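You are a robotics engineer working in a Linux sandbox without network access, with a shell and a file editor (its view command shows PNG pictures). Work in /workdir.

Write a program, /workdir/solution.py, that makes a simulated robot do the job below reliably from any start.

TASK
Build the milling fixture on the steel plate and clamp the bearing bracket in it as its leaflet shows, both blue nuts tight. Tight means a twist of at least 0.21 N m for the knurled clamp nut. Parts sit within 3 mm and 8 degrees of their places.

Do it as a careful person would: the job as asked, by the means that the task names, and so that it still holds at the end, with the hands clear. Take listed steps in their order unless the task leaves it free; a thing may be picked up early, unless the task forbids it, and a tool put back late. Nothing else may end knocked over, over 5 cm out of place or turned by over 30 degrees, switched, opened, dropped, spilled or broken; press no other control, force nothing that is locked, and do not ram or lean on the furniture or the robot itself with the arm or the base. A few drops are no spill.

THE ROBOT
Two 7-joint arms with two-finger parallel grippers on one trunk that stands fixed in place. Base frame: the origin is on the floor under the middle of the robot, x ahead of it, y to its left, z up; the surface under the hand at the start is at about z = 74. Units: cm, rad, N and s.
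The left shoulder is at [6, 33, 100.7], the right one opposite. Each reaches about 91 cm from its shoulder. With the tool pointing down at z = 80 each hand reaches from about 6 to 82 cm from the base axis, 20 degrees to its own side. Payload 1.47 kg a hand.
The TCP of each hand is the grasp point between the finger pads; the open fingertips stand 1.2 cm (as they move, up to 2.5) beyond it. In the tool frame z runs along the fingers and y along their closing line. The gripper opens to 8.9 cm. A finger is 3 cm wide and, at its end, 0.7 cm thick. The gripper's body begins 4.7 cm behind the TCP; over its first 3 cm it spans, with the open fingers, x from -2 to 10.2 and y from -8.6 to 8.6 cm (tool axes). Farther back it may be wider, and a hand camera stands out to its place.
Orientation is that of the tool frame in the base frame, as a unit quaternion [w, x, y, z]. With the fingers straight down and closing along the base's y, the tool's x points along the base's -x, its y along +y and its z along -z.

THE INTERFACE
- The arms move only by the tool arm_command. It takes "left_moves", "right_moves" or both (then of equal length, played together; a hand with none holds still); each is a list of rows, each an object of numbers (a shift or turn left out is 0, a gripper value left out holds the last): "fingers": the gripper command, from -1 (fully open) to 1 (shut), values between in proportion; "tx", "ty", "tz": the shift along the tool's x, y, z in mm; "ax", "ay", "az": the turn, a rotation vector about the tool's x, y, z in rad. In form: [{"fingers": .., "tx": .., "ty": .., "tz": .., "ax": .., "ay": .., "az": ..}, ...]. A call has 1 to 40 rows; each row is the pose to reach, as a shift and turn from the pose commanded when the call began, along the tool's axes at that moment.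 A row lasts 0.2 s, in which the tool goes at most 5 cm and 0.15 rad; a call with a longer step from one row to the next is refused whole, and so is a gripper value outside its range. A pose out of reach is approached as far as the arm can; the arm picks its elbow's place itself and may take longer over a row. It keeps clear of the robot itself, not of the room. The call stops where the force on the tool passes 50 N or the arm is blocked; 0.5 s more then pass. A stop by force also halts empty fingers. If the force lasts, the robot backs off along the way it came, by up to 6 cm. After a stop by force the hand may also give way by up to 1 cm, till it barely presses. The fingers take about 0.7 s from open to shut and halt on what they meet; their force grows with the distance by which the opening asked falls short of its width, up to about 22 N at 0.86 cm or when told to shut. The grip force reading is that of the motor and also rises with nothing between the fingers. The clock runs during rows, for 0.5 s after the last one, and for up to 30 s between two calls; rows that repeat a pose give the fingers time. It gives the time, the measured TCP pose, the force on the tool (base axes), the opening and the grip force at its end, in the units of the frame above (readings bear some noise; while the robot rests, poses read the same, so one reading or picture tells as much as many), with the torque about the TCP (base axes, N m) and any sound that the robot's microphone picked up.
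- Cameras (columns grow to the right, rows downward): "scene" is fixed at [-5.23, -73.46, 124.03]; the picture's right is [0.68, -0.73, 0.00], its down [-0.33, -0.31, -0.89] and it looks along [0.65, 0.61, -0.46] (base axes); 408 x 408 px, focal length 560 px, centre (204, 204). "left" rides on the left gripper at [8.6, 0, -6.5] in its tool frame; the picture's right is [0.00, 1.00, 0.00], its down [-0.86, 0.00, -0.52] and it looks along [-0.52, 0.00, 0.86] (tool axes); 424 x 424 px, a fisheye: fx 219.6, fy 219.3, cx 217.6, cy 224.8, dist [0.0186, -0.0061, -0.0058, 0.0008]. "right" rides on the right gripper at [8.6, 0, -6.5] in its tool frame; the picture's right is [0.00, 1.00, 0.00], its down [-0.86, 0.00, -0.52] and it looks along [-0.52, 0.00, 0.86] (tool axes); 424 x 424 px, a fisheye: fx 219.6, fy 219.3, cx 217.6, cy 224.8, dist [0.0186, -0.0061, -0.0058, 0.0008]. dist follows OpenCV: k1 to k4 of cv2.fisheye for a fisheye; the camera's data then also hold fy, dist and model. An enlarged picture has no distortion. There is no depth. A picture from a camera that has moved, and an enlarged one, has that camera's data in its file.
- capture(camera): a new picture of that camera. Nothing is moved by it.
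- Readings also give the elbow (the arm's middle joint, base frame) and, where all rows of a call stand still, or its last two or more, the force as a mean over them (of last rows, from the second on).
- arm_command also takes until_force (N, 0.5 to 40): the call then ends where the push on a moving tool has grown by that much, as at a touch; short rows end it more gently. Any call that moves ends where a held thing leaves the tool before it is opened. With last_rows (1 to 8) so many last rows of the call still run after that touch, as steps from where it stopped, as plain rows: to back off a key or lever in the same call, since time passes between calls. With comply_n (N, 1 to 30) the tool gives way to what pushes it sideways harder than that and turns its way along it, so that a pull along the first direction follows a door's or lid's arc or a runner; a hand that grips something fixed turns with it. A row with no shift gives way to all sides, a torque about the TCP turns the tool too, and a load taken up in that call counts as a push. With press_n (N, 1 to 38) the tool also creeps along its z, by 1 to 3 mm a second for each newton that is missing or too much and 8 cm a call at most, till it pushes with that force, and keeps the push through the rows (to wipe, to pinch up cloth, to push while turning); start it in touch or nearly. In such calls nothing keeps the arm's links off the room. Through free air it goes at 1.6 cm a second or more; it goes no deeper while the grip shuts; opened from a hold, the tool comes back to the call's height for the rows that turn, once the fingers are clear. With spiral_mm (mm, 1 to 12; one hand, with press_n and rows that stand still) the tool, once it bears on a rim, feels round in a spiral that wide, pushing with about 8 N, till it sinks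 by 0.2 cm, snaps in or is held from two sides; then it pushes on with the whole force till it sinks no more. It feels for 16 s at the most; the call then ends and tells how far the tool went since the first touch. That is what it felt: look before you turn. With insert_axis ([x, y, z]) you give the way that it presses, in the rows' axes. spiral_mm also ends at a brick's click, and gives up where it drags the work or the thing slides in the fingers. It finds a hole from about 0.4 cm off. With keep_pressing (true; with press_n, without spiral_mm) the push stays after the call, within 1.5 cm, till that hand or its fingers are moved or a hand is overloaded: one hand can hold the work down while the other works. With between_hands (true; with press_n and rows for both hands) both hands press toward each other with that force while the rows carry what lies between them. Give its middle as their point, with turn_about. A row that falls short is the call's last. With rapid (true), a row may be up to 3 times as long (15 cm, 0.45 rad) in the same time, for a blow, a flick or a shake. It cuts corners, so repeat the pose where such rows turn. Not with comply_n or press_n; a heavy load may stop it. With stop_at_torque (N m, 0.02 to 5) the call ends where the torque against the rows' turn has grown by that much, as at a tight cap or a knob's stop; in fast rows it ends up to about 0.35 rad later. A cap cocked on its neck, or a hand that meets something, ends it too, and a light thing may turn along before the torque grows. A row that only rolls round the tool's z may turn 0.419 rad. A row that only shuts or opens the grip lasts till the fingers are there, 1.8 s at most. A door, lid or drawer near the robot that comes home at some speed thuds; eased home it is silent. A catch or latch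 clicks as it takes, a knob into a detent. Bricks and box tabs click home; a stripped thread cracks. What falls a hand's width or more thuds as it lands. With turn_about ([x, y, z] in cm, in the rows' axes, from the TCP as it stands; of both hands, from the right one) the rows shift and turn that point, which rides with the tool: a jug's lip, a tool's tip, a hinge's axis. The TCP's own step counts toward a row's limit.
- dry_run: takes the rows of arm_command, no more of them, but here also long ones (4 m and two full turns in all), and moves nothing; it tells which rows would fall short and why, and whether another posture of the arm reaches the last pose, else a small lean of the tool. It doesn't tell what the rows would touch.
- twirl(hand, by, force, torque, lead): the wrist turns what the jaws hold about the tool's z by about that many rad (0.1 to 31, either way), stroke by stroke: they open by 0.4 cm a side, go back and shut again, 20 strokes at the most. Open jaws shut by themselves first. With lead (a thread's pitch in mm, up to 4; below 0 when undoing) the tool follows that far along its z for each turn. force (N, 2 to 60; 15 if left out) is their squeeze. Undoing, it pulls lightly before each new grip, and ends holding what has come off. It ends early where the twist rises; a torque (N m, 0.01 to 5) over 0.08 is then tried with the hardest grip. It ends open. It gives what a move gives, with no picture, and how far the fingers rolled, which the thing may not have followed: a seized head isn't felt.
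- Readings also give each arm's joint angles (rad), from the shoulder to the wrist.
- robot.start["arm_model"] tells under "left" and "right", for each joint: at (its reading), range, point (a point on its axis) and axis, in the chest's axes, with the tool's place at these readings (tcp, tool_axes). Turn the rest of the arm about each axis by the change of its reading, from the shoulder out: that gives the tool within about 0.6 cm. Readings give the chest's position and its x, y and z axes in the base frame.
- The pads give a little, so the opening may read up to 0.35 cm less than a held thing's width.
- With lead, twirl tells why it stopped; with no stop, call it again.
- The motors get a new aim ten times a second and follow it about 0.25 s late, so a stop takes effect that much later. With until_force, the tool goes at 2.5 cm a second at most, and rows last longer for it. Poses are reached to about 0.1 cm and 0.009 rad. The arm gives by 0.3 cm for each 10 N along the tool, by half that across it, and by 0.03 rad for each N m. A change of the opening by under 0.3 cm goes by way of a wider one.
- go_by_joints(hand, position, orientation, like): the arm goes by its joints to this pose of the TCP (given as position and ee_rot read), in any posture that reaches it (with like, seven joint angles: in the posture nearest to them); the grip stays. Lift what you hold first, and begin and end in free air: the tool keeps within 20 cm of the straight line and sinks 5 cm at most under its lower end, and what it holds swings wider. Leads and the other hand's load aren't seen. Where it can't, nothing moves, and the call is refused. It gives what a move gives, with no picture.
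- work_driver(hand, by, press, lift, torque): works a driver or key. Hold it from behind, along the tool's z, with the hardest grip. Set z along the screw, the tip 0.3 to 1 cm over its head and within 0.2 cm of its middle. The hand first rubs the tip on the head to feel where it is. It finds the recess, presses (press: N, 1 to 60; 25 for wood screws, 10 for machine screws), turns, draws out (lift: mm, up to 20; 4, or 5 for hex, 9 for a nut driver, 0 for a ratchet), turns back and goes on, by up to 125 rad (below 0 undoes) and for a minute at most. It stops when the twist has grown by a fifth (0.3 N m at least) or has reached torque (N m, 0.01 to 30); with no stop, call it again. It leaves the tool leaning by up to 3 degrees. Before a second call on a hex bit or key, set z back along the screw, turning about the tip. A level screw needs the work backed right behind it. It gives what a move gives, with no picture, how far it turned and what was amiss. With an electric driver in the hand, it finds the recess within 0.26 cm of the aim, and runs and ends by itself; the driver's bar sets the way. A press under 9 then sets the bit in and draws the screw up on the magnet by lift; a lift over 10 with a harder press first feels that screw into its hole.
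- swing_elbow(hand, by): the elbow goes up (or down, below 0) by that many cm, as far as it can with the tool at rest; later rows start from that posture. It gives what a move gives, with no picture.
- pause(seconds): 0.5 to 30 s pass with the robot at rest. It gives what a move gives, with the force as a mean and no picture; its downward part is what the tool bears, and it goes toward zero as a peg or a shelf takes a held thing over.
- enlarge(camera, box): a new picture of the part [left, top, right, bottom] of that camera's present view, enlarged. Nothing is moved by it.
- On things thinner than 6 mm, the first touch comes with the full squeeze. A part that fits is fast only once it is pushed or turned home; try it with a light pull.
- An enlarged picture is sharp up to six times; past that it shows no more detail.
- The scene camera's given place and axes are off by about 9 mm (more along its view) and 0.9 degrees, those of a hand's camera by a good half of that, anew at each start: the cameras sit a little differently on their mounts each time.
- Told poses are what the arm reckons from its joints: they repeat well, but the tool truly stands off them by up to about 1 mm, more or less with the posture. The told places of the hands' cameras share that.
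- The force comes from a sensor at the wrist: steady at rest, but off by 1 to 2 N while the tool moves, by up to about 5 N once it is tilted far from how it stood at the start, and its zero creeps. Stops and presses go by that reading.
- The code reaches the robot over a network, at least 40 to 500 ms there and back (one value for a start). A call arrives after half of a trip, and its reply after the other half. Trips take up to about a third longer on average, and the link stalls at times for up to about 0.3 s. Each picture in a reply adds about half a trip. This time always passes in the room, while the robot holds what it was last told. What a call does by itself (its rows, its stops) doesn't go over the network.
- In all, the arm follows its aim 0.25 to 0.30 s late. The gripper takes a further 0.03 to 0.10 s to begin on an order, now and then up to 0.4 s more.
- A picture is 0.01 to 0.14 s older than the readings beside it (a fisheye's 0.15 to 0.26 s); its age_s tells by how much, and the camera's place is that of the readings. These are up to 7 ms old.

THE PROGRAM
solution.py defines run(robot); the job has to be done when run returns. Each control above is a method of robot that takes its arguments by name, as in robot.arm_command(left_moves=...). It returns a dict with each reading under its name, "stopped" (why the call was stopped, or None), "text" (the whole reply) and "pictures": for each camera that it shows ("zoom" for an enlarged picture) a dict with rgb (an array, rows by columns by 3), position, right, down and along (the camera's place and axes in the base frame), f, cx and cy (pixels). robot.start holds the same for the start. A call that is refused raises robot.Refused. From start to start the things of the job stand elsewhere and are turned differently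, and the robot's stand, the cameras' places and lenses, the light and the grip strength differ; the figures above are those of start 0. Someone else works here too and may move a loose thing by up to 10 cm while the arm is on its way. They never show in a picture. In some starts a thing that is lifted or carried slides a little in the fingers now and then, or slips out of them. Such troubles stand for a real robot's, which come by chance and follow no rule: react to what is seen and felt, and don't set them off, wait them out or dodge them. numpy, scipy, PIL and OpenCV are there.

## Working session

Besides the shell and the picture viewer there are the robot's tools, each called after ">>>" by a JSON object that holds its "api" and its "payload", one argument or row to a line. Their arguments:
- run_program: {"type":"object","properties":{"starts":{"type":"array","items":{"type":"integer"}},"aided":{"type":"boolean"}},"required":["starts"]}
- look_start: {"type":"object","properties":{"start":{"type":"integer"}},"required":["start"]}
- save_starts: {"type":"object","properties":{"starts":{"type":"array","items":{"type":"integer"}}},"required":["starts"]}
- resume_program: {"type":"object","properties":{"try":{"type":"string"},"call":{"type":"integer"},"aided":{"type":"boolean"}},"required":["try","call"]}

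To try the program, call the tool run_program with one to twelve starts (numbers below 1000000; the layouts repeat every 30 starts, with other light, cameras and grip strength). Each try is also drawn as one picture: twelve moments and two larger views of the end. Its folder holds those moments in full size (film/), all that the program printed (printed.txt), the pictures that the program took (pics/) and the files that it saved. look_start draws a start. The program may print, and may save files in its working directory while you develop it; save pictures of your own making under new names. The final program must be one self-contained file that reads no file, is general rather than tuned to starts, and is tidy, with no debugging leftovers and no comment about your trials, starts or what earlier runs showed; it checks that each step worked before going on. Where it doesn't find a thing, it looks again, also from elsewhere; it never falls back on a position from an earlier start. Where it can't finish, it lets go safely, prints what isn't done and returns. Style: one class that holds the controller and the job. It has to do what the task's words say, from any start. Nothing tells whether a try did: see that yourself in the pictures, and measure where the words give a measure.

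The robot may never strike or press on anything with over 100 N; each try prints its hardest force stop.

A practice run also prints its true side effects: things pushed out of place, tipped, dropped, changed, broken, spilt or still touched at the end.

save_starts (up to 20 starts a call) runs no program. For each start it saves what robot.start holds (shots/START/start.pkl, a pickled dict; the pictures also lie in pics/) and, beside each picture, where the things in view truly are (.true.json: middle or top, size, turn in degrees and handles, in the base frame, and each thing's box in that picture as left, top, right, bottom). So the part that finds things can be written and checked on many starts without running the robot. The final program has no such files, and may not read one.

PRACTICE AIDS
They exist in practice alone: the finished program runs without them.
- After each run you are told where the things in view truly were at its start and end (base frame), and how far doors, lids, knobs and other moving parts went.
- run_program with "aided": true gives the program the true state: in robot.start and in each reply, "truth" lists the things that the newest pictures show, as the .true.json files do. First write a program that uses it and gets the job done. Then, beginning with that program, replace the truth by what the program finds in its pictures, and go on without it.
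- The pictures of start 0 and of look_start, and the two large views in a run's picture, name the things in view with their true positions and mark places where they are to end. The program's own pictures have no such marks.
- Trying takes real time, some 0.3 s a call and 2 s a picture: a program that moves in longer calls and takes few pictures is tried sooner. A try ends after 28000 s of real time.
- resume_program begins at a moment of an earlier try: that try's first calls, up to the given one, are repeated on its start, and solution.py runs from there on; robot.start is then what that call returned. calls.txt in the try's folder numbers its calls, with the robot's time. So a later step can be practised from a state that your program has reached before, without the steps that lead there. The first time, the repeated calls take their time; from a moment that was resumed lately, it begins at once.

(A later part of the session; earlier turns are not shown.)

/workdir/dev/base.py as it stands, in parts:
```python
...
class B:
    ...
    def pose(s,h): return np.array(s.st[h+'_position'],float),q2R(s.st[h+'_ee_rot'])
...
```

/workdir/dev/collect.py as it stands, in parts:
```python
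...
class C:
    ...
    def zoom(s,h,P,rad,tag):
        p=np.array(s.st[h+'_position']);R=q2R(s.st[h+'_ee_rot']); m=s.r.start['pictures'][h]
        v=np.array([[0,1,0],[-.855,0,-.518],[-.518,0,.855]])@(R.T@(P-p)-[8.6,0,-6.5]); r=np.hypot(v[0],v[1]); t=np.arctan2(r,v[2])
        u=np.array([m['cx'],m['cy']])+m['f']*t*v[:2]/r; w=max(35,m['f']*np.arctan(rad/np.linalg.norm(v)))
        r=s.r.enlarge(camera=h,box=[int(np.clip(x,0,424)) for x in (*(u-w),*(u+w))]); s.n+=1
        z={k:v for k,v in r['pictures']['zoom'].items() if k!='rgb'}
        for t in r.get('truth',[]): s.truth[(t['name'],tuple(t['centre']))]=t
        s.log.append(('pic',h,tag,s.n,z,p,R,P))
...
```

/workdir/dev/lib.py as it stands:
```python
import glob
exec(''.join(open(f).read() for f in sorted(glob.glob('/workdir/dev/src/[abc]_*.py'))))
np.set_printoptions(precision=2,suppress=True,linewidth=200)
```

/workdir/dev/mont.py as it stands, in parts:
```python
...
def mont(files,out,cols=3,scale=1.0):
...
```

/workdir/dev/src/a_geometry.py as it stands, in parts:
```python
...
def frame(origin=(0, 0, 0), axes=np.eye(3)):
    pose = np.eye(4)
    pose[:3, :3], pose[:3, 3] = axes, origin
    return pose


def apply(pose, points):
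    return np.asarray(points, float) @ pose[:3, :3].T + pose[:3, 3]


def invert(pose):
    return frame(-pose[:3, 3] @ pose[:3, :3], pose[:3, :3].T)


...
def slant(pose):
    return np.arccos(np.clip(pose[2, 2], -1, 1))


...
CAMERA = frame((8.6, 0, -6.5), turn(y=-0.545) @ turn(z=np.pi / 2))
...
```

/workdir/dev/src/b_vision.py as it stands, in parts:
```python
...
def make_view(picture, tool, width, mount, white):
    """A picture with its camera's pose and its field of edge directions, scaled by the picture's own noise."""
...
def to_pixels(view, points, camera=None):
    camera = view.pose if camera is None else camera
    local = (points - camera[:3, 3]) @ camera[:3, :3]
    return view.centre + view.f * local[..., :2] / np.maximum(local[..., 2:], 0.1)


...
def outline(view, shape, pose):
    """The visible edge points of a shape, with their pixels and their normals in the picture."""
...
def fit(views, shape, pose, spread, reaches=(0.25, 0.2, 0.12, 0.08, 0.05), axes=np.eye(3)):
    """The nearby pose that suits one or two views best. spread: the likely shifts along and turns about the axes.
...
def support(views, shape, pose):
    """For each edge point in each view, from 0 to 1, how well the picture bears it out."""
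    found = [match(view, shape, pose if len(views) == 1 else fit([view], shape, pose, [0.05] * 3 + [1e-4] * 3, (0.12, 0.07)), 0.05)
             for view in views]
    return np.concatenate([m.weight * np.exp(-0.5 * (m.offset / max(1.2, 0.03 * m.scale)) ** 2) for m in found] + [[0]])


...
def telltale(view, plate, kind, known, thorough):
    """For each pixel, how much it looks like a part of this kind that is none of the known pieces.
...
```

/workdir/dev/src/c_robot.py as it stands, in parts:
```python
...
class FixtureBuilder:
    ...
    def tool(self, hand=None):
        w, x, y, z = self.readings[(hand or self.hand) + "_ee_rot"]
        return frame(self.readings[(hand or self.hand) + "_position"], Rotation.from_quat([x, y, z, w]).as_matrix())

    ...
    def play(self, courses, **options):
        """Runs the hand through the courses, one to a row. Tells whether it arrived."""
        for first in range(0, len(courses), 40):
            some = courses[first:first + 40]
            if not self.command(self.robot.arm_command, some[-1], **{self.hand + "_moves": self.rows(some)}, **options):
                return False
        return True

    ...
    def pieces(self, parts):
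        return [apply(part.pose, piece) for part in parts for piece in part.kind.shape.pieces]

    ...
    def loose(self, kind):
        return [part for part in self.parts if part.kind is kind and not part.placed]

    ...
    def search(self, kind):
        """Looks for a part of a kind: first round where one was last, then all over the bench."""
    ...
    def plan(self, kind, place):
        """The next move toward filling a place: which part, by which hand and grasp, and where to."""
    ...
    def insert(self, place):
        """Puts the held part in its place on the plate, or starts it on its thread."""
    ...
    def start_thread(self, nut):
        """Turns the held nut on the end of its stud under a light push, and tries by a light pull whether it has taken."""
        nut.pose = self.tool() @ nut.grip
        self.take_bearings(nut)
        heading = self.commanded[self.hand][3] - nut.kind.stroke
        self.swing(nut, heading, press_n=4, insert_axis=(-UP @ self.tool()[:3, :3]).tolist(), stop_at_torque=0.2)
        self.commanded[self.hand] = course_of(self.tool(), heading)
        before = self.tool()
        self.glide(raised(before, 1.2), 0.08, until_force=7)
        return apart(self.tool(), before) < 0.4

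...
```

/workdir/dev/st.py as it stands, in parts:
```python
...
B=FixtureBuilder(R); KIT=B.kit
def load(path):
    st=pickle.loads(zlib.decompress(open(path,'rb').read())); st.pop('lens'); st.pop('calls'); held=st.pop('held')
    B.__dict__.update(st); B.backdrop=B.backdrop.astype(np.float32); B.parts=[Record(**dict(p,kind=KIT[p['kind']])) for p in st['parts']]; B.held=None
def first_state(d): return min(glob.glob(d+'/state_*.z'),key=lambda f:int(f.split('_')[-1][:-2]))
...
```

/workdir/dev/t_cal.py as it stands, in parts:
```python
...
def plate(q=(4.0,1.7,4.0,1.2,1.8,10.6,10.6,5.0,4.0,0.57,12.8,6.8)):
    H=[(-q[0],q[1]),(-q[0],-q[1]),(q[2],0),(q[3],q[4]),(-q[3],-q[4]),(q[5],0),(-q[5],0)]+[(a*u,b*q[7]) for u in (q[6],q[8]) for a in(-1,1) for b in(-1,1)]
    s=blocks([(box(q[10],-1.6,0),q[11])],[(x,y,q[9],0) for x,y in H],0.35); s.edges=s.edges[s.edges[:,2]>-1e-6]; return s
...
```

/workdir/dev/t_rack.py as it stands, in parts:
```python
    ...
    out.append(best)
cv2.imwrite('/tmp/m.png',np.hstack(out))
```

```bash
cd /workdir/runs; ls -l --time-style=full-iso 013_start90/log.txt 013_start112/film.png 013_start108/film.png ../solution.py | cut -c25-; for s in 108 112 118 90; do echo == $s; grep 'shows' 013_start$s/log.txt | grep LOW | cut -c1-150; done; grep -c unwind 013*/log.txt | tr '\n' ' '
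```

```text
   82070 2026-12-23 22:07:46.838379041 +0000 ../solution.py
 1064105 1970-01-01 00:00:00.000000000 +0000 013_start108/film.png
 1118028 1970-01-01 00:00:00.000000000 +0000 013_start112/film.png
    4511 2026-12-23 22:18:54.210349070 +0000 013_start90/log.txt
== 108
[ 174 c113]    shows#6 identify pad [45.99 34.7  75.83] T97 0.33 LOW  err [ 7.79 17.8   0.53] trueT180
[ 183 c119]    shows#7 identify pad [43.99 28.08 75.99] T106 0.32 LOW COLOUR err [ 5.79 11.18  0.69] trueT180
[ 290 c175]    shows#15 identify pin [76.64 -0.16 74.93] T78 0.32 LOW  err [37.54 -9.26 -1.17] trueT0
[ 299 c181]    shows#16 identify pin [76.57 -0.37 76.15] T180 0.31 LOW  err [37.47 -9.47  0.05] trueT0
[ 313 c189]    shows#17 identify pin [ 74.45 -16.14  74.74] T91 0.25 LOW  err [ 35.35 -25.24  -1.36] trueT0
[ 323 c195]    shows#18 identify pin [ 74.81 -28.98  74.81] T86 0.20 LOW  err [ 35.71 -38.08  -1.29] trueT0
[ 332 c201]    shows#19 identify pin [43.65  1.46 75.63] T85 0.19 LOW  err [ 4.55 -7.64 -0.47] trueT0
[ 341 c207]    shows#20 identify pin [ 75.25 -11.97  74.75] T92 0.22 LOW  err [ 36.15 -21.07  -1.35] trueT0
== 112
[ 163 c115]    shows#6 identify pad [84.13 -5.59 75.15] T104 0.30 LOW COLOUR err [ 10.33 -25.09  -0.15] trueT0
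[ 171 c121]    shows#7 identify pad [ 84.76 -23.73  75.32] T87 0.46 LOW COLOUR err [ 10.96 -43.23   0.02] trueT0
[ 180 c127]    shows#8 identify pad [51.6   7.3  75.81] T96 0.27 LOW COLOUR err [  6.3  -20.1   -0.29] trueT0
[ 194 c135]    shows#9 identify pad [48.83  7.93 75.97] T105 0.22 LOW  err [  3.53 -19.47  -0.13] trueT0
[ 202 c141]    shows#10 identify pad [46.14  4.46 76.02] T108 0.24 LOW  err [  0.84 -22.94  -0.08] trueT0
== 118
[ 176 c113]    shows#6 identify pad [ 55.43 -12.03  75.76] T94 0.33 LOW  err [  6.53 -12.33  -0.34] trueT0
[ 185 c119]    shows#7 identify pad [51.21 -6.14 78.25] T105 0.30 LOW  err [ 2.31 -6.44  2.15] trueT0
[ 193 c125]    shows#8 identify pad [51.09 -7.   77.91] T106 0.31 LOW  err [ 2.19 -7.3   1.81] trueT0
[ 202 c131]    shows#9 identify pad [ 52.43 -12.31  75.69] T76 0.19 LOW  err [  3.53 -12.61  -0.41] trueT0
[ 210 c137]    shows#10 identify pad [55.12 -3.96 75.99] T107 0.25 LOW  err [ 6.22 -4.26 -0.11] trueT0
[ 219 c143]    shows#11 identify pad [ 60.37 -26.23  76.14] T176 0.23 LOW COLOUR err [ 11.47 -26.53   0.04] trueT0
[ 294 c181]    shows#17 identify pin [57.77 26.69 76.14] T0 0.23 LOW  err [-13.13  -4.41   0.04] trueT0
== 90
[ 155 c113]    shows#6 identify pad [ 40.14 -38.3   75.11] T101 0.31 LOW COLOUR err [-11.56 -43.5   -0.99] trueT0
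[ 163 c119]    shows#7 identify pad [ 46.31 -36.78  75.9 ] T100 0.35 LOW COLOUR err [ -5.39 -41.98  -0.2 ] trueT0
[ 170 c125]    shows#8 identify pad [ 55.42 -26.17  76.11] T180 0.25 LOW COLOUR err [  3.72 -31.37   0.01] trueT0
[ 178 c131]    shows#9 identify pad [ 55.43 -31.74  76.11] T180 0.28 LOW COLOUR err [  3.73 -36.94   0.01] trueT0
[ 273 c185]    shows#18 identify pin [ 76.3  -37.67  75.31] T102 0.21 LOW  err [ 27.   -38.37  -1.59] trueT0
013_start100/log.txt:4 013_start103/log.txt:3 013_start105/log.txt:3 013_start108/log.txt:4 013_start111/log.txt:4 013_start112/log.txt:4 013_start113/log.txt:4 013_start117/log.txt:3 013_start118/log.txt:3 013_start119/log.txt:4 013_start90/log.txt:3 013_start96/log.txt:4 
```

```bash
cd /workdir/dev; ls ../runs/013_start112/pics | head -8; cat ../runs/013_start112/pics/$(ls ../runs/013_start112/pics | grep zoom.json | head -1) | head -c 700; cat mont.py; cat >> st.py <<'E'
import json,os
def pics(d):
    out=[]
    for f in sorted(glob.glob(d+'/pics/*zoom.json')):
        j=json.load(open(f)); j['file']=f[:-5]+'.png'; out.append(j)
    return out
def rgb(j): return cv2.imread(j['file'])[...,::-1].copy()
def survey_views(d):
    joints={int(l.split()[0]):l.split()[1] for l in open(d+'/joints.txt')}; vs=[]
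    P=pics(d); k=[i for i,j in enumerate(P) if abs(j['along'][1])<0.45 and j['position'][2]>96 and i>=9][:10]
    for j in [P[i] for i in k]:
        n=int(os.path.basename(j['file']).split('_')[0]); h=joints[max(c for c in joints if c<=n)]
        v=make_view(dict(j,rgb=rgb(j)),np.eye(4),8.88,B.mount[h],B.white[h]); v.tool=v.told@invert(CAMERA); vs.append(v)
    return vs
E
```

```text
000_left.json
000_left.png
000_right.json
000_right.png
000_scene.json
000_scene.png
005_zoom.json
005_zoom.png
{"position": [54.33, -11.94, 112.65], "right": [0.0, -1.0, -0.0012], "down": [-0.9701, -0.0002, 0.243], "along": [-0.243, 0.0012, -0.9701], "f": 98.8, "cx": 211.8, "cy": 211.8, "age_s": 0.175}import sys,cv2,numpy as np
def mont(files,out,cols=3,scale=1.0):
    ims=[cv2.imread(f) if isinstance(f,str) else f for f in files]
    ims=[cv2.resize(i,None,fx=scale,fy=scale,interpolation=cv2.INTER_CUBIC if scale>1 else cv2.INTER_AREA) for i in ims]
    h=max(i.shape[0] for i in ims); w=max(i.shape[1] for i in ims)
    rows=(len(ims)+cols-1)//cols
    M=np.zeros((rows*h,cols*w,3),np.uint8)
    for k,i in enumerate(ims):
        M[k//cols*h:k//cols*h+i.shape[0],k%cols*w:k%cols*w+i.shape[1]]=i
        if isinstance(files[k],str):
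            cv2.putText(M,'/'.join(files[k].split('/')[-3:])[-40:],(k%cols*w+3,k//cols*h+12),0,0.4,(0,255,255),1)
    cv2.imwrite(out,M)
if __name__=='__main__':
    mont(sys.argv[4:],sys.argv[1],int(sys.argv[2]),float(sys.argv[3]))
```

```bash
cd /workdir/dev; cat > /tmp/a.py <<'E'
import sys; sys.path.insert(0,'/workdir/dev')
from st import *; from mont import mont
L=[]
for s,k,pt in ((108,1,[39.1,9.1,76.1]),(112,0,[51.5,30.6,76.1]),(118,0,[57.7,26.8,75.3])):
    d='/workdir/runs/013_start%d'%s; load(first_state(d)); vs=survey_views(d); kind=KIT[k]; print(s,len(vs),B.white, apply(invert(B.plate),pt))
    px=[to_pixels(v,np.array(pt)) for v in vs]; order=np.argsort([np.linalg.norm(p-212) for p in px])[:2]
    known=B.pieces(p for p in B.parts if p.kind is not kind)
    for i in order:
        v=vs[i]; m=telltale(v,B.plate,kind,known,False); im=np.uint8(v.rgb[...,::-1].clip(0,255)); c=tuple(map(float,px[i]))
        L+=[cv2.getRectSubPix(im,(110,110),c),cv2.getRectSubPix(np.uint8(255*m.clip(0,1))[...,None].repeat(3,2),(110,110),c)]
mont(L,'/tmp/m.png',4,2.2)
E
python3 /tmp/a.py
```

```text
108 10 {'right': array([0.98, 1.  , 1.04]), 'left': array([1.03, 1.  , 0.99])} [ -7.04 -22.88  -0.7 ]
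112 10 {'right': array([0.96, 1.  , 1.09]), 'left': array([0.96, 1.  , 1.1 ])} [-33.56 -10.67  -0.7 ]
118 10 {'right': array([0.97, 1.  , 1.02]), 'left': array([0.96, 1.  , 1.02])} [-34.78  -9.38  -1.49]
```

View /tmp/m.png

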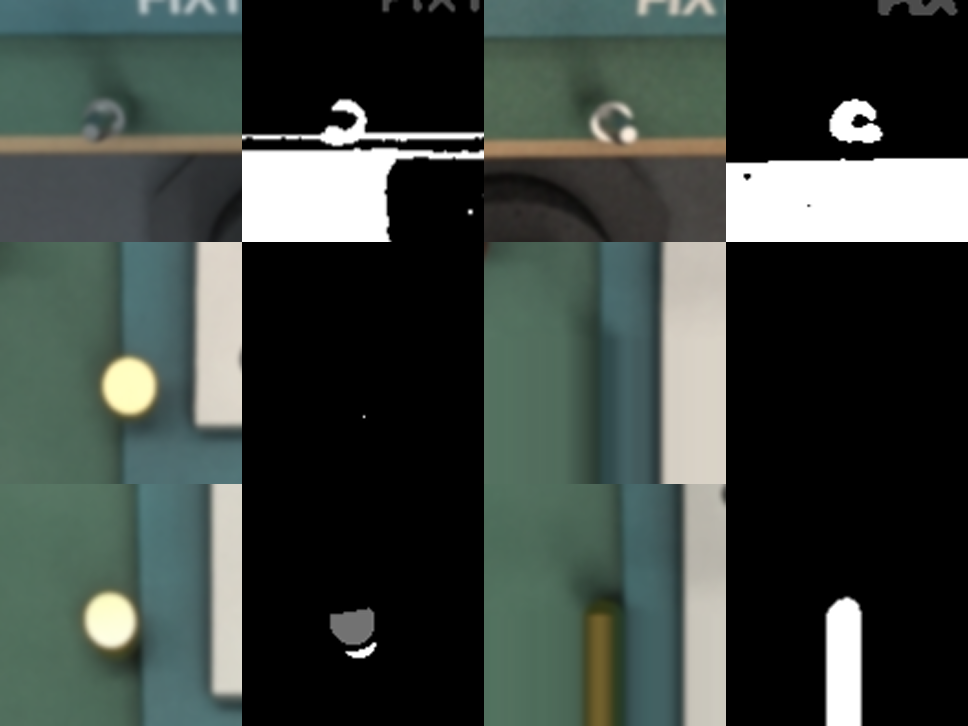

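```bash
cd /workdir/dev; cat > t_plan2.py <<'E'
from st import *
def sim(d):
    load(first_state(d)); o=[]; t0=time.time()
    for k in B.kit:
        for pl in k.places:
            txt=k.name.split()[-1][:3]
            for i in range(4):
                before=list(B.loose(k))
                try: st=B.plan(k,pl)
                except RuntimeError as e:
                    txt+=' FAIL%s'%[np.r_[apply(invert(B.plate),p.pose[:3,3])[:2],p.pose[:3,2]@B.plate[:3,:3]].round(1).tolist() for p in before]; B.parts.append(Record(kind=k,pose=B.plate@pl,placed=True,shown=1)); break
                txt+=' %s%.0f/%.1f'%(st.hand[0],np.degrees(np.arccos(-st.tool[2,2])),st.cost)
                if st.rest is None: st.part.pose=B.plate@pl; st.part.placed=True; break
                st.part.pose=st.rest; txt+='>'
            if '>' in txt or 'FAIL' in txt or st.cost>3: o.append(txt)
    print(d[-9:],B.plate[:2,3].round(),'%.0fs'%(time.time()-t0),', '.join(o),flush=True)
if __name__=='__main__':
    for a in sys.argv[1:]: sim(sorted(glob.glob('/workdir/runs/*_start'+a))[-1])
E
(python3 t_plan2.py 90 100 103 105 108 111 > /tmp/p1.txt 2>&1 &) ; python3 t_plan2.py 113 117 118 119 96 112 > /tmp/p2.txt 2>&1; sleep 20; cat /tmp/p1.txt /tmp/p2.txt
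python3 - <<'E'
import sys; sys.path.insert(0,'/workdir/dev')
from mont import mont; import re,cv2
L=[]
for s,pat in ((90,'pin .75'),(100,'pin .70'),(103,'pin .80'),(105,'pin .75'),(118,'pin .80'),(119,'post .75'),(117,'nut .79'),(105,'pad .39')):
    d='/workdir/runs/013_start%d'%s
    n=[int(re.search(r'#(\d+)',l)[1]) for l in open(d+'/log.txt') if re.search('shows.*'+pat,l)][-1]
    L.append(cv2.imread(d+'/o%03d_identify.jpg'%n))
mont(L,'/tmp/m.png',2,0.8)
E
```

```text
3_start90 [62. -8.] 80s pin l10/5.3> l40/3.1, str l26/4.2> r0/0.8
_start100 [ 72. -13.] 44s pin r10/6.2> r40/3.2
_start103 [67. -3.] 67s pin l10/5.5> l40/3.2, pos l16/5.5> r60/3.7
_start105 [62.  2.] 68s pad l50/4.6> l0/0.8, pin l10/4.8> l40/3.1
_start108 [62.  2.] 56s pad FAIL[[-14.8, -23.7, -0.0, 0.0, -1.0]], pin FAIL[]
_start111 [77.  7.] 43s pad FAIL[[-37.8, -13.1, 0.0, -0.0, -1.0]], str l10/3.1, str r30/5.6
_start113 [62.  2.] 65s pad FAIL[[-29.8, 8.8, 0.0, 0.0, -1.0]], pos r60/3.7
_start117 [67.  7.] 69s pin l0/5.0> r40/3.1, pos l40/4.2> l10/0.5, nut l30/5.1> l40/2.7
_start118 [67. -8.] 55s pad FAIL[], pin l10/6.7> l40/4.2
_start119 [ 62. -13.] 77s pin l1/5.1> l40/3.2, pos l10/6.4> r60/3.7
3_start96 [72.  7.] 75s pad r40/5.4> l10/1.1, pos l10/5.6> r60/4.0, str r0/2.7> l0/0.7, str r10/4.1> l20/1.9
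_start112 [62. -3.] 36s pad FAIL[]
```

View /tmp/m.png

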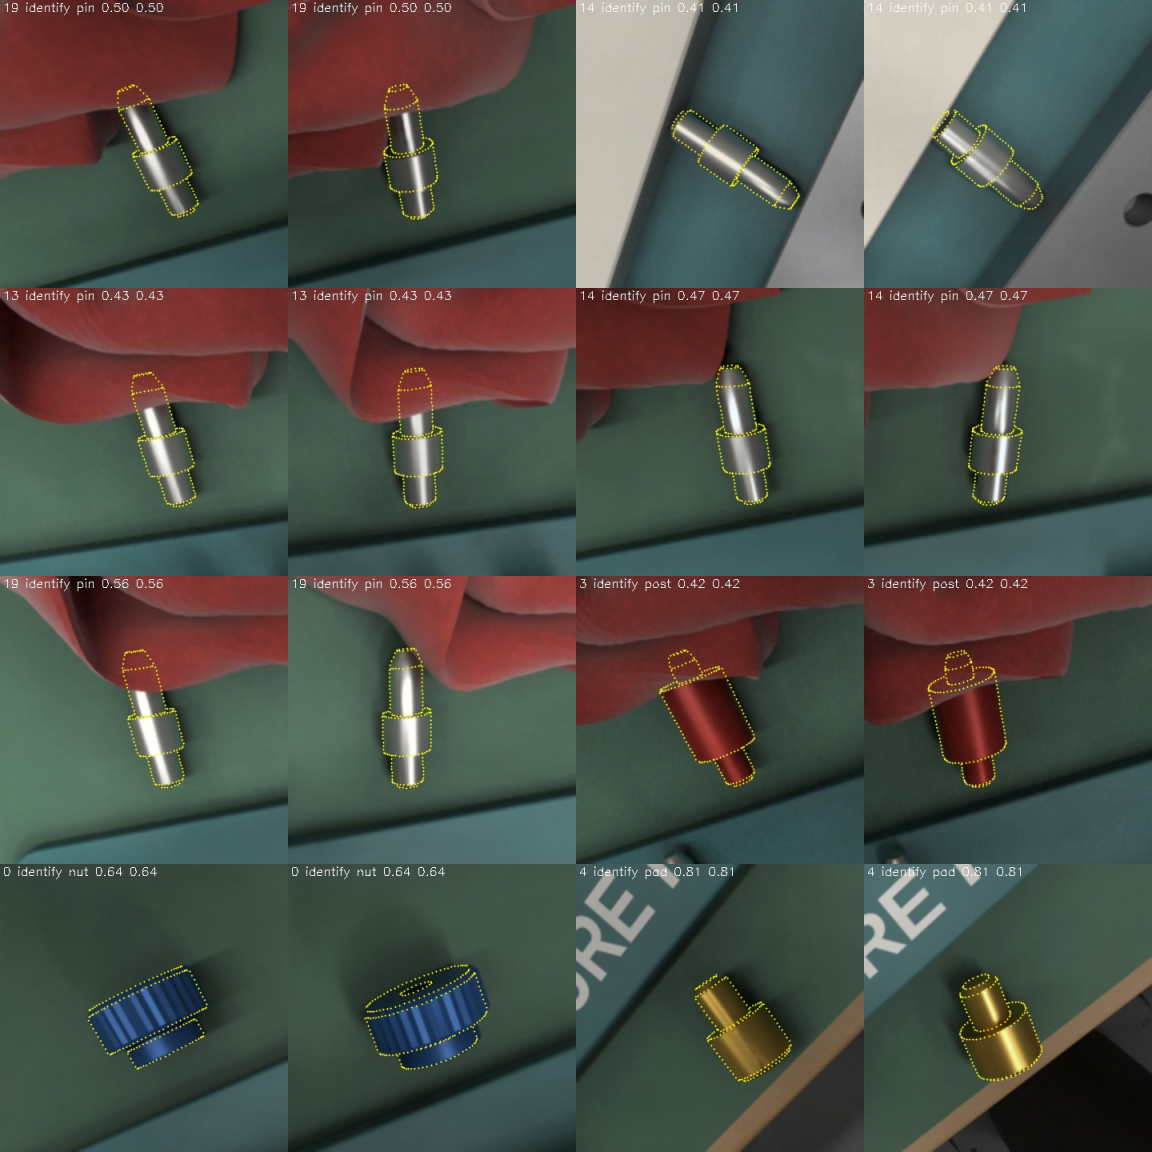

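```bash
cd /workdir/runs; awk '/start_thread/{c++} c>=2' 012_start42/log.txt | grep -vE 'dry:|saved' | sed 's/arm_command//; s/stop_at_torque/sat/; s/stopped in row/row/; s/  */ /g' | cut -c1-175 | head -75
```

```text
[ 742 c458] start_thread nut[ 61.95 -10.29 82.77] T0 => True cpu0.0
[ 744 c461] shows#75 confirm nut [ 61.86 -10.26 82.66] T1 0.55 err [-0.14 0.14 0.06] trueT0
[ 744 c461] confirm nut[ 61.91 -10.33 82.6 ] T0 => cpu0.1
[ 744 c461] insert [7.4 0. 5.02] T0 => cpu1.0
[ 744 c461] advance nut [7.4 0. 5.02] T0 => False cpu4.2
[ 751 c465] shows#76 reach_for nut [ 61.87 -10.29 82.63] T0 0.51 err [-0.13 0.11 0.03] trueT0
[ 753 c467] {'until_force': 6} -> [ 61.78 -10.24 84.54] F [ 0.4 0.4 -0.2] M [-0.05 0.06 -0.02] w 3.96 g 0.1 | None
[ 755 c467] reach_for nut[ 61.87 -10.29 82.63] T0 right cost 0.6 w2.9 tool [ 61.91 -10.33 84.52 1.05 -0. 0. ] rest - => [ 61.88 -10.27 87.2 ] T180 cpu0.2
[ 755 c468] stroke_limits nut[ 61.87 -10.29 82.63] T0 => [ 2.69 -1.89] nut [ 61.87 -10.29 82.63] cpu0.1
[ 755 c469] {'rapid': True} -> [ 61.81 -10.26 84.58] F [ 0.3 0.4 -0.1] M [-0.05 0.04 -0.02] w 3.96 g 0.0 | None
[ 759 c471] {'sat': 0.25, 'rapid': True} -> [ 61.88 -10.47 84.5 ] F [-1. -3.4 1. ] M [0. 0.02 0. ] w 2.81 g 28.4 | None
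[ 764 c476] stroke_limits nut[ 61.86 -10.31 82.53] T0 => [ 1.09 -0.47] nut [ 61.86 -10.31 82.53] cpu0.1
[ 764 c477] {'rapid': True} -> [ 61.85 -10.24 84.47] F [ 0.3 0.5 -0.2] M [-0.07 0.03 -0.02] w 3.96 g 0.1 | None
[ 769 c479] {'sat': 0.25, 'rapid': True} -> [ 61.92 -10.37 84.48] F [ 1.9 -2.2 0.1] M [-0.05 0.04 0. ] w 2.92 g 27.6 | None
[ 772 c481] stroke_limits nut[ 61.88 -10.33 82.5 ] T0 => [ 2.67 -1.91] nut [ 61.88 -10.33 82.5 ] cpu0.1
[ 772 c482] {'rapid': True} -> [ 61.8 -10.35 84.44] F [ 0. 0. -0.2] M [ 0.01 0. -0.03] w 4.0 g 0.2 | None
[ 777 c484] {'sat': 0.25, 'rapid': True} -> [ 61.86 -10.4 84.36] F [-1.2 -2.1 0. ] M [-0.1 0.04 0.01] w 2.92 g 27.6 | None
[ 782 c489] stroke_limits nut[ 61.87 -10.35 82.41] T0 => [ 1.07 -0.49] nut [ 61.87 -10.35 82.41] cpu0.1
[ 782 c490] {'rapid': True} -> [ 61.82 -10.32 84.29] F [0.1 0.2 0. ] M [-0.03 0. -0.01] w 4.0 g 0.1 | None
[ 786 c492] {'sat': 0.25, 'rapid': True} -> [ 61.89 -10.32 84.37] F [ 1.1 0. -0.2] M [-0.01 -0.01 -0.02] w 2.96 g 28.0 | None
[ 790 c494] stroke_limits nut[ 61.87 -10.35 82.38] T0 => [ 2.65 -1.93] nut [ 61.87 -10.35 82.38] cpu0.1
[ 790 c495] {'rapid': True} -> [ 61.83 -10.39 84.3 ] F [ 0.2 0.3 -0.3] M [-0.04 0.03 -0.01] w 3.96 g 0.0 | None
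[ 794 c497] {'sat': 0.25, 'rapid': True} -> [ 61.88 -10.38 84.19] F [ 0.3 0. -0.3] M [-0.04 0. 0.02] w 2.96 g 27.8 | None
[ 800 c502] stroke_limits nut[ 61.87 -10.35 82.29] T0 => [ 1.15 -0.41] nut [ 61.87 -10.35 82.29] cpu0.1
[ 800 c503] {'rapid': True} -> [ 61.84 -10.27 84.21] F [ 0.2 0.2 -0.2] M [-0.01 0.02 -0.02] w 3.96 g 0.0 | None
[ 805 c505] {'sat': 0.25, 'rapid': True} -> [ 61.9 -10.35 84.19] F [ 0.8 -0.5 -0.2] M [0. 0.06 0.01] w 2.99 g 28.4 | None
[ 808 c507] stroke_limits nut[ 61.88 -10.36 82.26] T0 => [ 2.63 -1.95] nut [ 61.88 -10.36 82.26] cpu0.1
[ 808 c508] {'rapid': True} -> [ 61.81 -10.33 84.22] F [0.3 0.3 0.1] M [-0.03 0.04 -0.01] w 3.96 g 0.2 | None
[ 812 c510] {'sat': 0.25, 'rapid': True} -> [ 61.92 -10.3 84.15] F [2.5 1.8 0. ] M [0.01 0.08 0. ] w 2.96 g 28.7 | None
[ 818 c515] stroke_limits nut[ 61.89 -10.35 82.17] T0 => [ 1.13 -0.43] nut [ 61.89 -10.35 82.17] cpu0.1
[ 818 c516] {'rapid': True} -> [ 61.84 -10.23 84.09] F [ 0.1 -0.1 -0.2] M [ 0.03 0. -0.01] w 3.96 g 0.0 | None
[ 823 c518] {'sat': 0.25, 'rapid': True} -> [ 61.92 -10.34 84.05] F [ 0.7 -0.5 0. ] M [-0.19 0.11 0.01] w 2.96 g 27.7 | None
[ 826 c520] stroke_limits nut[ 61.9 -10.35 82.14] T0 => [ 2.7 -1.88] nut [ 61.9 -10.35 82.14] cpu0.1
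[ 826 c521] {'rapid': True} -> [ 61.85 -10.43 84.05] F [0.1 0.6 0. ] M [-0.07 0.01 -0.01] w 3.93 g 0.1 | None
[ 831 c523] {'sat': 0.25, 'rapid': True} -> [ 61.89 -10.37 83.97] F [ 0.9 0.2 -0.2] M [-0.01 0.04 -0.05] w 2.96 g 27.5 | None
[ 837 c528] stroke_limits nut[ 61.9 -10.35 82.05] T0 => [ 1.1 -0.46] nut [ 61.9 -10.35 82.05] cpu0.1
[ 837 c529] {'rapid': True} -> [ 61.88 -10.28 83.95] F [ 0.2 0.1 -0.2] M [ 0. 0.02 -0.02] w 3.93 g 0.1 | None
[ 842 c531] {'sat': 0.12} -> [ 61.9 -10.34 83.95] F [-0.1 0.2 -0.1] M [-0.02 0.01 -0.02] w 2.75 g 27.9 | None
[ 847 c533] stroke_limits nut[ 61.9 -10.35 82.01] T0 => [ 2.68 -1.9 ] nut [ 61.9 -10.35 82.01] cpu0.1
[ 847 c534] {'rapid': True} -> [ 61.9 -10.38 83.91] F [0.2 0.3 0. ] M [-0.04 0.04 -0.02] w 3.96 g 0.1 | None
[ 851 c536] {'sat': 0.12} -> [ 61.88 -10.34 83.92] F [-2.8 0.6 0. ] M [-0.1 -0.01 0.01] w 2.81 g 28.0 | None
[ 860 c541] stroke_limits nut[ 61.88 -10.35 81.92] T0 => [ 1.08 -0.48] nut [ 61.88 -10.35 81.92] cpu0.1
[ 860 c542] {'rapid': True} -> [ 61.85 -10.31 83.84] F [ 0.3 0.6 -0.1] M [-0.07 0.05 -0.02] w 4.0 g 0.0 | None
[ 864 c544] {'sat': 0.12} -> [ 61.88 -10.36 83.84] F [-0.2 0.1 0.5] M [-0.01 0.02 -0.02] w 2.81 g 28.1 | row 13 (right hand): the torque grew by the amount asked; t
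[ 869 c546] stroke_limits nut[ 61.88 -10.35 81.9 ] T0 => [ 2.71 -1.87] nut [ 61.88 -10.35 81.9 ] cpu0.1
[ 869 c547] {'rapid': True} -> [ 61.87 -10.29 83.83] F [0.2 0.3 0. ] M [-0.04 0.04 -0.02] w 4.0 g 0.2 | None
[ 883 c558] ease_round nut[ 61.88 -10.35 81.9 ] T0 -1.87 [ 0.2 0.3 0. -0.02] => 0.44 cpu0.1
[ 887 c562] shows#77 confirm nut [ 61.79 -10.3 81.86] T1 0.49 err [-0.11 0.1 -0.04] trueT0
[ 887 c562] confirm nut[ 61.88 -10.35 81.82] T0 => cpu0.1
[ 887 c562] tighten nut[ 61.88 -10.35 81.82] T0 => cpu4.0
[ 893 c566] shows#78 reach_for nut [61.81 4.5 82.63] T0 0.51 err [-0.19 0.1 0.03] trueT0
[ 895 c568] {'until_force': 6} -> [61.85 4.52 84.48] F [0.2 0.2 0.1] M [-0.02 0.03 -0.02] w 3.96 g 0.0 | None
[ 897 c568] reach_for nut[61.81 4.5 82.63] T0 right cost 0.6 w2.9 tool [61.89 4.47 84.52 1.31 -0. 0. ] rest - => [61.82 4.52 87.2 ] T180 cpu0.1
[ 897 c569] stroke_limits nut[61.81 4.5 82.63] T0 => [ 2.85 -1.73] nut [61.81 4.5 82.63] cpu0.1
[ 897 c570] {'rapid': True} -> [61.85 4.49 84.56] F [-0.1 0.1 0. ] M [-0.03 -0.02 -0.02] w 3.96 g 0.1 | None
[ 900 c572] {'sat': 0.25, 'rapid': True} -> [61.85 4.42 84.48] F [ 3.2 -1. -0.4] M [0. 0.03 0. ] w 2.81 g 27.5 | None
[ 906 c577] stroke_limits nut[61.83 4.49 82.54] T0 => [ 1.35 -0.21] nut [61.83 4.49 82.54] cpu0.1
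[ 906 c578] {'rapid': True} -> [61.86 4.62 84.45] F [ 0.4 0.1 -0.1] M [-0.01 0.05 -0.04] w 4.0 g 0.0 | None
[ 911 c580] {'sat': 0.25, 'rapid': True} -> [61.96 4.42 84.42] F [ 4.5 -0.3 0.1] M [-0.05 0.04 -0.01] w 2.75 g 27.9 | None
[ 914 c582] stroke_limits nut[61.87 4.49 82.51] T0 => [ 2.93 -1.65] nut [61.87 4.49 82.51] cpu0.1
[ 914 c583] {'rapid': True} -> [61.78 4.57 84.41] F [0.2 0.3 0.3] M [-0.05 0.02 -0.03] w 3.96 g 0.1 | None
[ 919 c585] {'sat': 0.25, 'rapid': True} -> [61.85 4.4 84.35] F [ 0.9 -3.3 -0.2] M [-0.11 0.15 0. ] w 2.75 g 28.3 | None
[ 924 c590] stroke_limits nut[61.87 4.46 82.42] T0 => [ 1.32 -0.24] nut [61.87 4.46 82.42] cpu0.1
[ 924 c591] {'rapid': True} -> [61.88 4.54 84.44] F [0. 0.2 0.2] M [-0.02 0. -0.03] w 3.96 g 0.1 | None
[ 929 c593] {'sat': 0.25, 'rapid': True} -> [61.95 4.41 84.3 ] F [ 2.1 -0.5 0.3] M [-0.07 -0.04 -0.02] w 2.87 g 28.0 | None
[ 932 c595] stroke_limits nut[61.89 4.46 82.39] T0 => [ 2.9 -1.68] nut [61.89 4.46 82.39] cpu0.1
[ 932 c596] {'rapid': True} -> [61.78 4.52 84.24] F [ 0.3 0.3 -0.3] M [-0.04 0.02 -0.02] w 3.96 g 0.1 | None
[ 936 c598] {'sat': 0.25, 'rapid': True} -> [61.86 4.46 84.28] F [ 0.1 -0.1 0.5] M [-0.04 0.07 0. ] w 2.84 g 27.7 | None
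[ 942 c603] stroke_limits nut[61.89 4.45 82.29] T0 => [ 1.3 -0.26] nut [61.89 4.45 82.29] cpu0.1
[ 942 c604] {'rapid': True} -> [61.89 4.45 84.18] F [ 0.1 0.5 -0.2] M [-0.09 0.01 -0.02] w 4.0 g 0.1 | None
[ 946 c606] {'sat': 0.25, 'rapid': True} -> [61.93 4.42 84.19] F [0.3 0. 0. ] M [-0.05 0.01 -0.03] w 2.92 g 28.1 | None
[ 950 c608] stroke_limits nut[61.89 4.45 82.26] T0 => [ 2.88 -1.7 ] nut [61.89 4.45 82.26] cpu0.1
[ 950 c609] {'rapid': True} -> [61.89 4.49 84.23] F [ 0.3 0.8 -0.1] M [-0.12 0.04 -0.02] w 4.0 g 0.0 | None
[ 954 c611] {'sat': 0.25, 'rapid': True} -> [61.86 4.46 84.13] F [0.4 0.1 0.1] M [-0.07 0.05 -0.01] w 2.92 g 27.5 | None
[ 959 c616] stroke_limits nut[61.89 4.45 82.17] T0 => [ 1.28 -0.28] nut [61.89 4.45 82.17] cpu0.1
```

```bash
cd /workdir/dev; cat >> st.py <<'E'
def cases(d):
    P={(tuple(j['position']),j['f'],j['cx']):j for j in pics(d)}; C=pickle.load(open(d+'/cases.pkl','rb'))
    for c in C:
        c['k']=[k for k in KIT if k.name==c['kind']][0]
        def views(c=c):
            js=[P[tuple(v['key'][0]),v['key'][1],v['key'][2]] for v in c['views']]
            return [make_view(dict(j,rgb=rgb(j)),v['tool'],v['width'],v['mount'],v['white']) for j,v in zip(js,c['views'])]
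        c['get']=views
    return C
def draw(v,sh,p):
    im=np.uint8(np.clip(v.rgb[...,::-1],0,255)).copy()
    if p is not None:
        for u in outline(v,sh,p)[1]: cv2.circle(im,(int(u[0]+.5),int(u[1]+.5)),1,(0,255,255),-1)
    return im
E
grep -h 'shows.*washer' ../runs/01[23]*/log.txt | grep identify | awk '{print $(NF-0), $0}' | cut -c1-140 | grep -vE '\] T0 0\.[5-9]' ; cat > /tmp/a.py <<'E'
import sys; sys.path.insert(0,'/workdir/dev')
from st import *; from mont import mont
d='/workdir/runs/012_start54'; load(first_state(d)); L=[]
for c in cases(d):
    if c['kind']=='thick washer' and c['where']=='identify' and slant(c['pose'])>.1:
        vs=c['get'](); k=c['k']; flat=fit(vs,k.shape,frame(c['pose'][:3,3]),[.3,.3,.3,1e-4,1e-4,.05],(.15,.08,.05)); print(c['pose'][:3,3],flat[:3,3],support(vs,k.shape,flat).mean(),support(vs,k.shape,c['pose']).mean())
        L+=[draw(v,k.shape,p)[100:324,100:324] for p in (None,c['pose'],flat) for v in vs]
mont(L,'/tmp/m.png',6,1)
E
python3 /tmp/a.py
```

```text
trueT0 [ 204 c139]    shows#10 identify washer [ 65.   -15.89  75.89] T21 0.47   err [ 0.    0.11 -0.01] trueT0
[ 65.   -15.89  75.89] [ 65.09 -15.91  75.9 ] 0.6282618069133165 0.4736949746233684
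```

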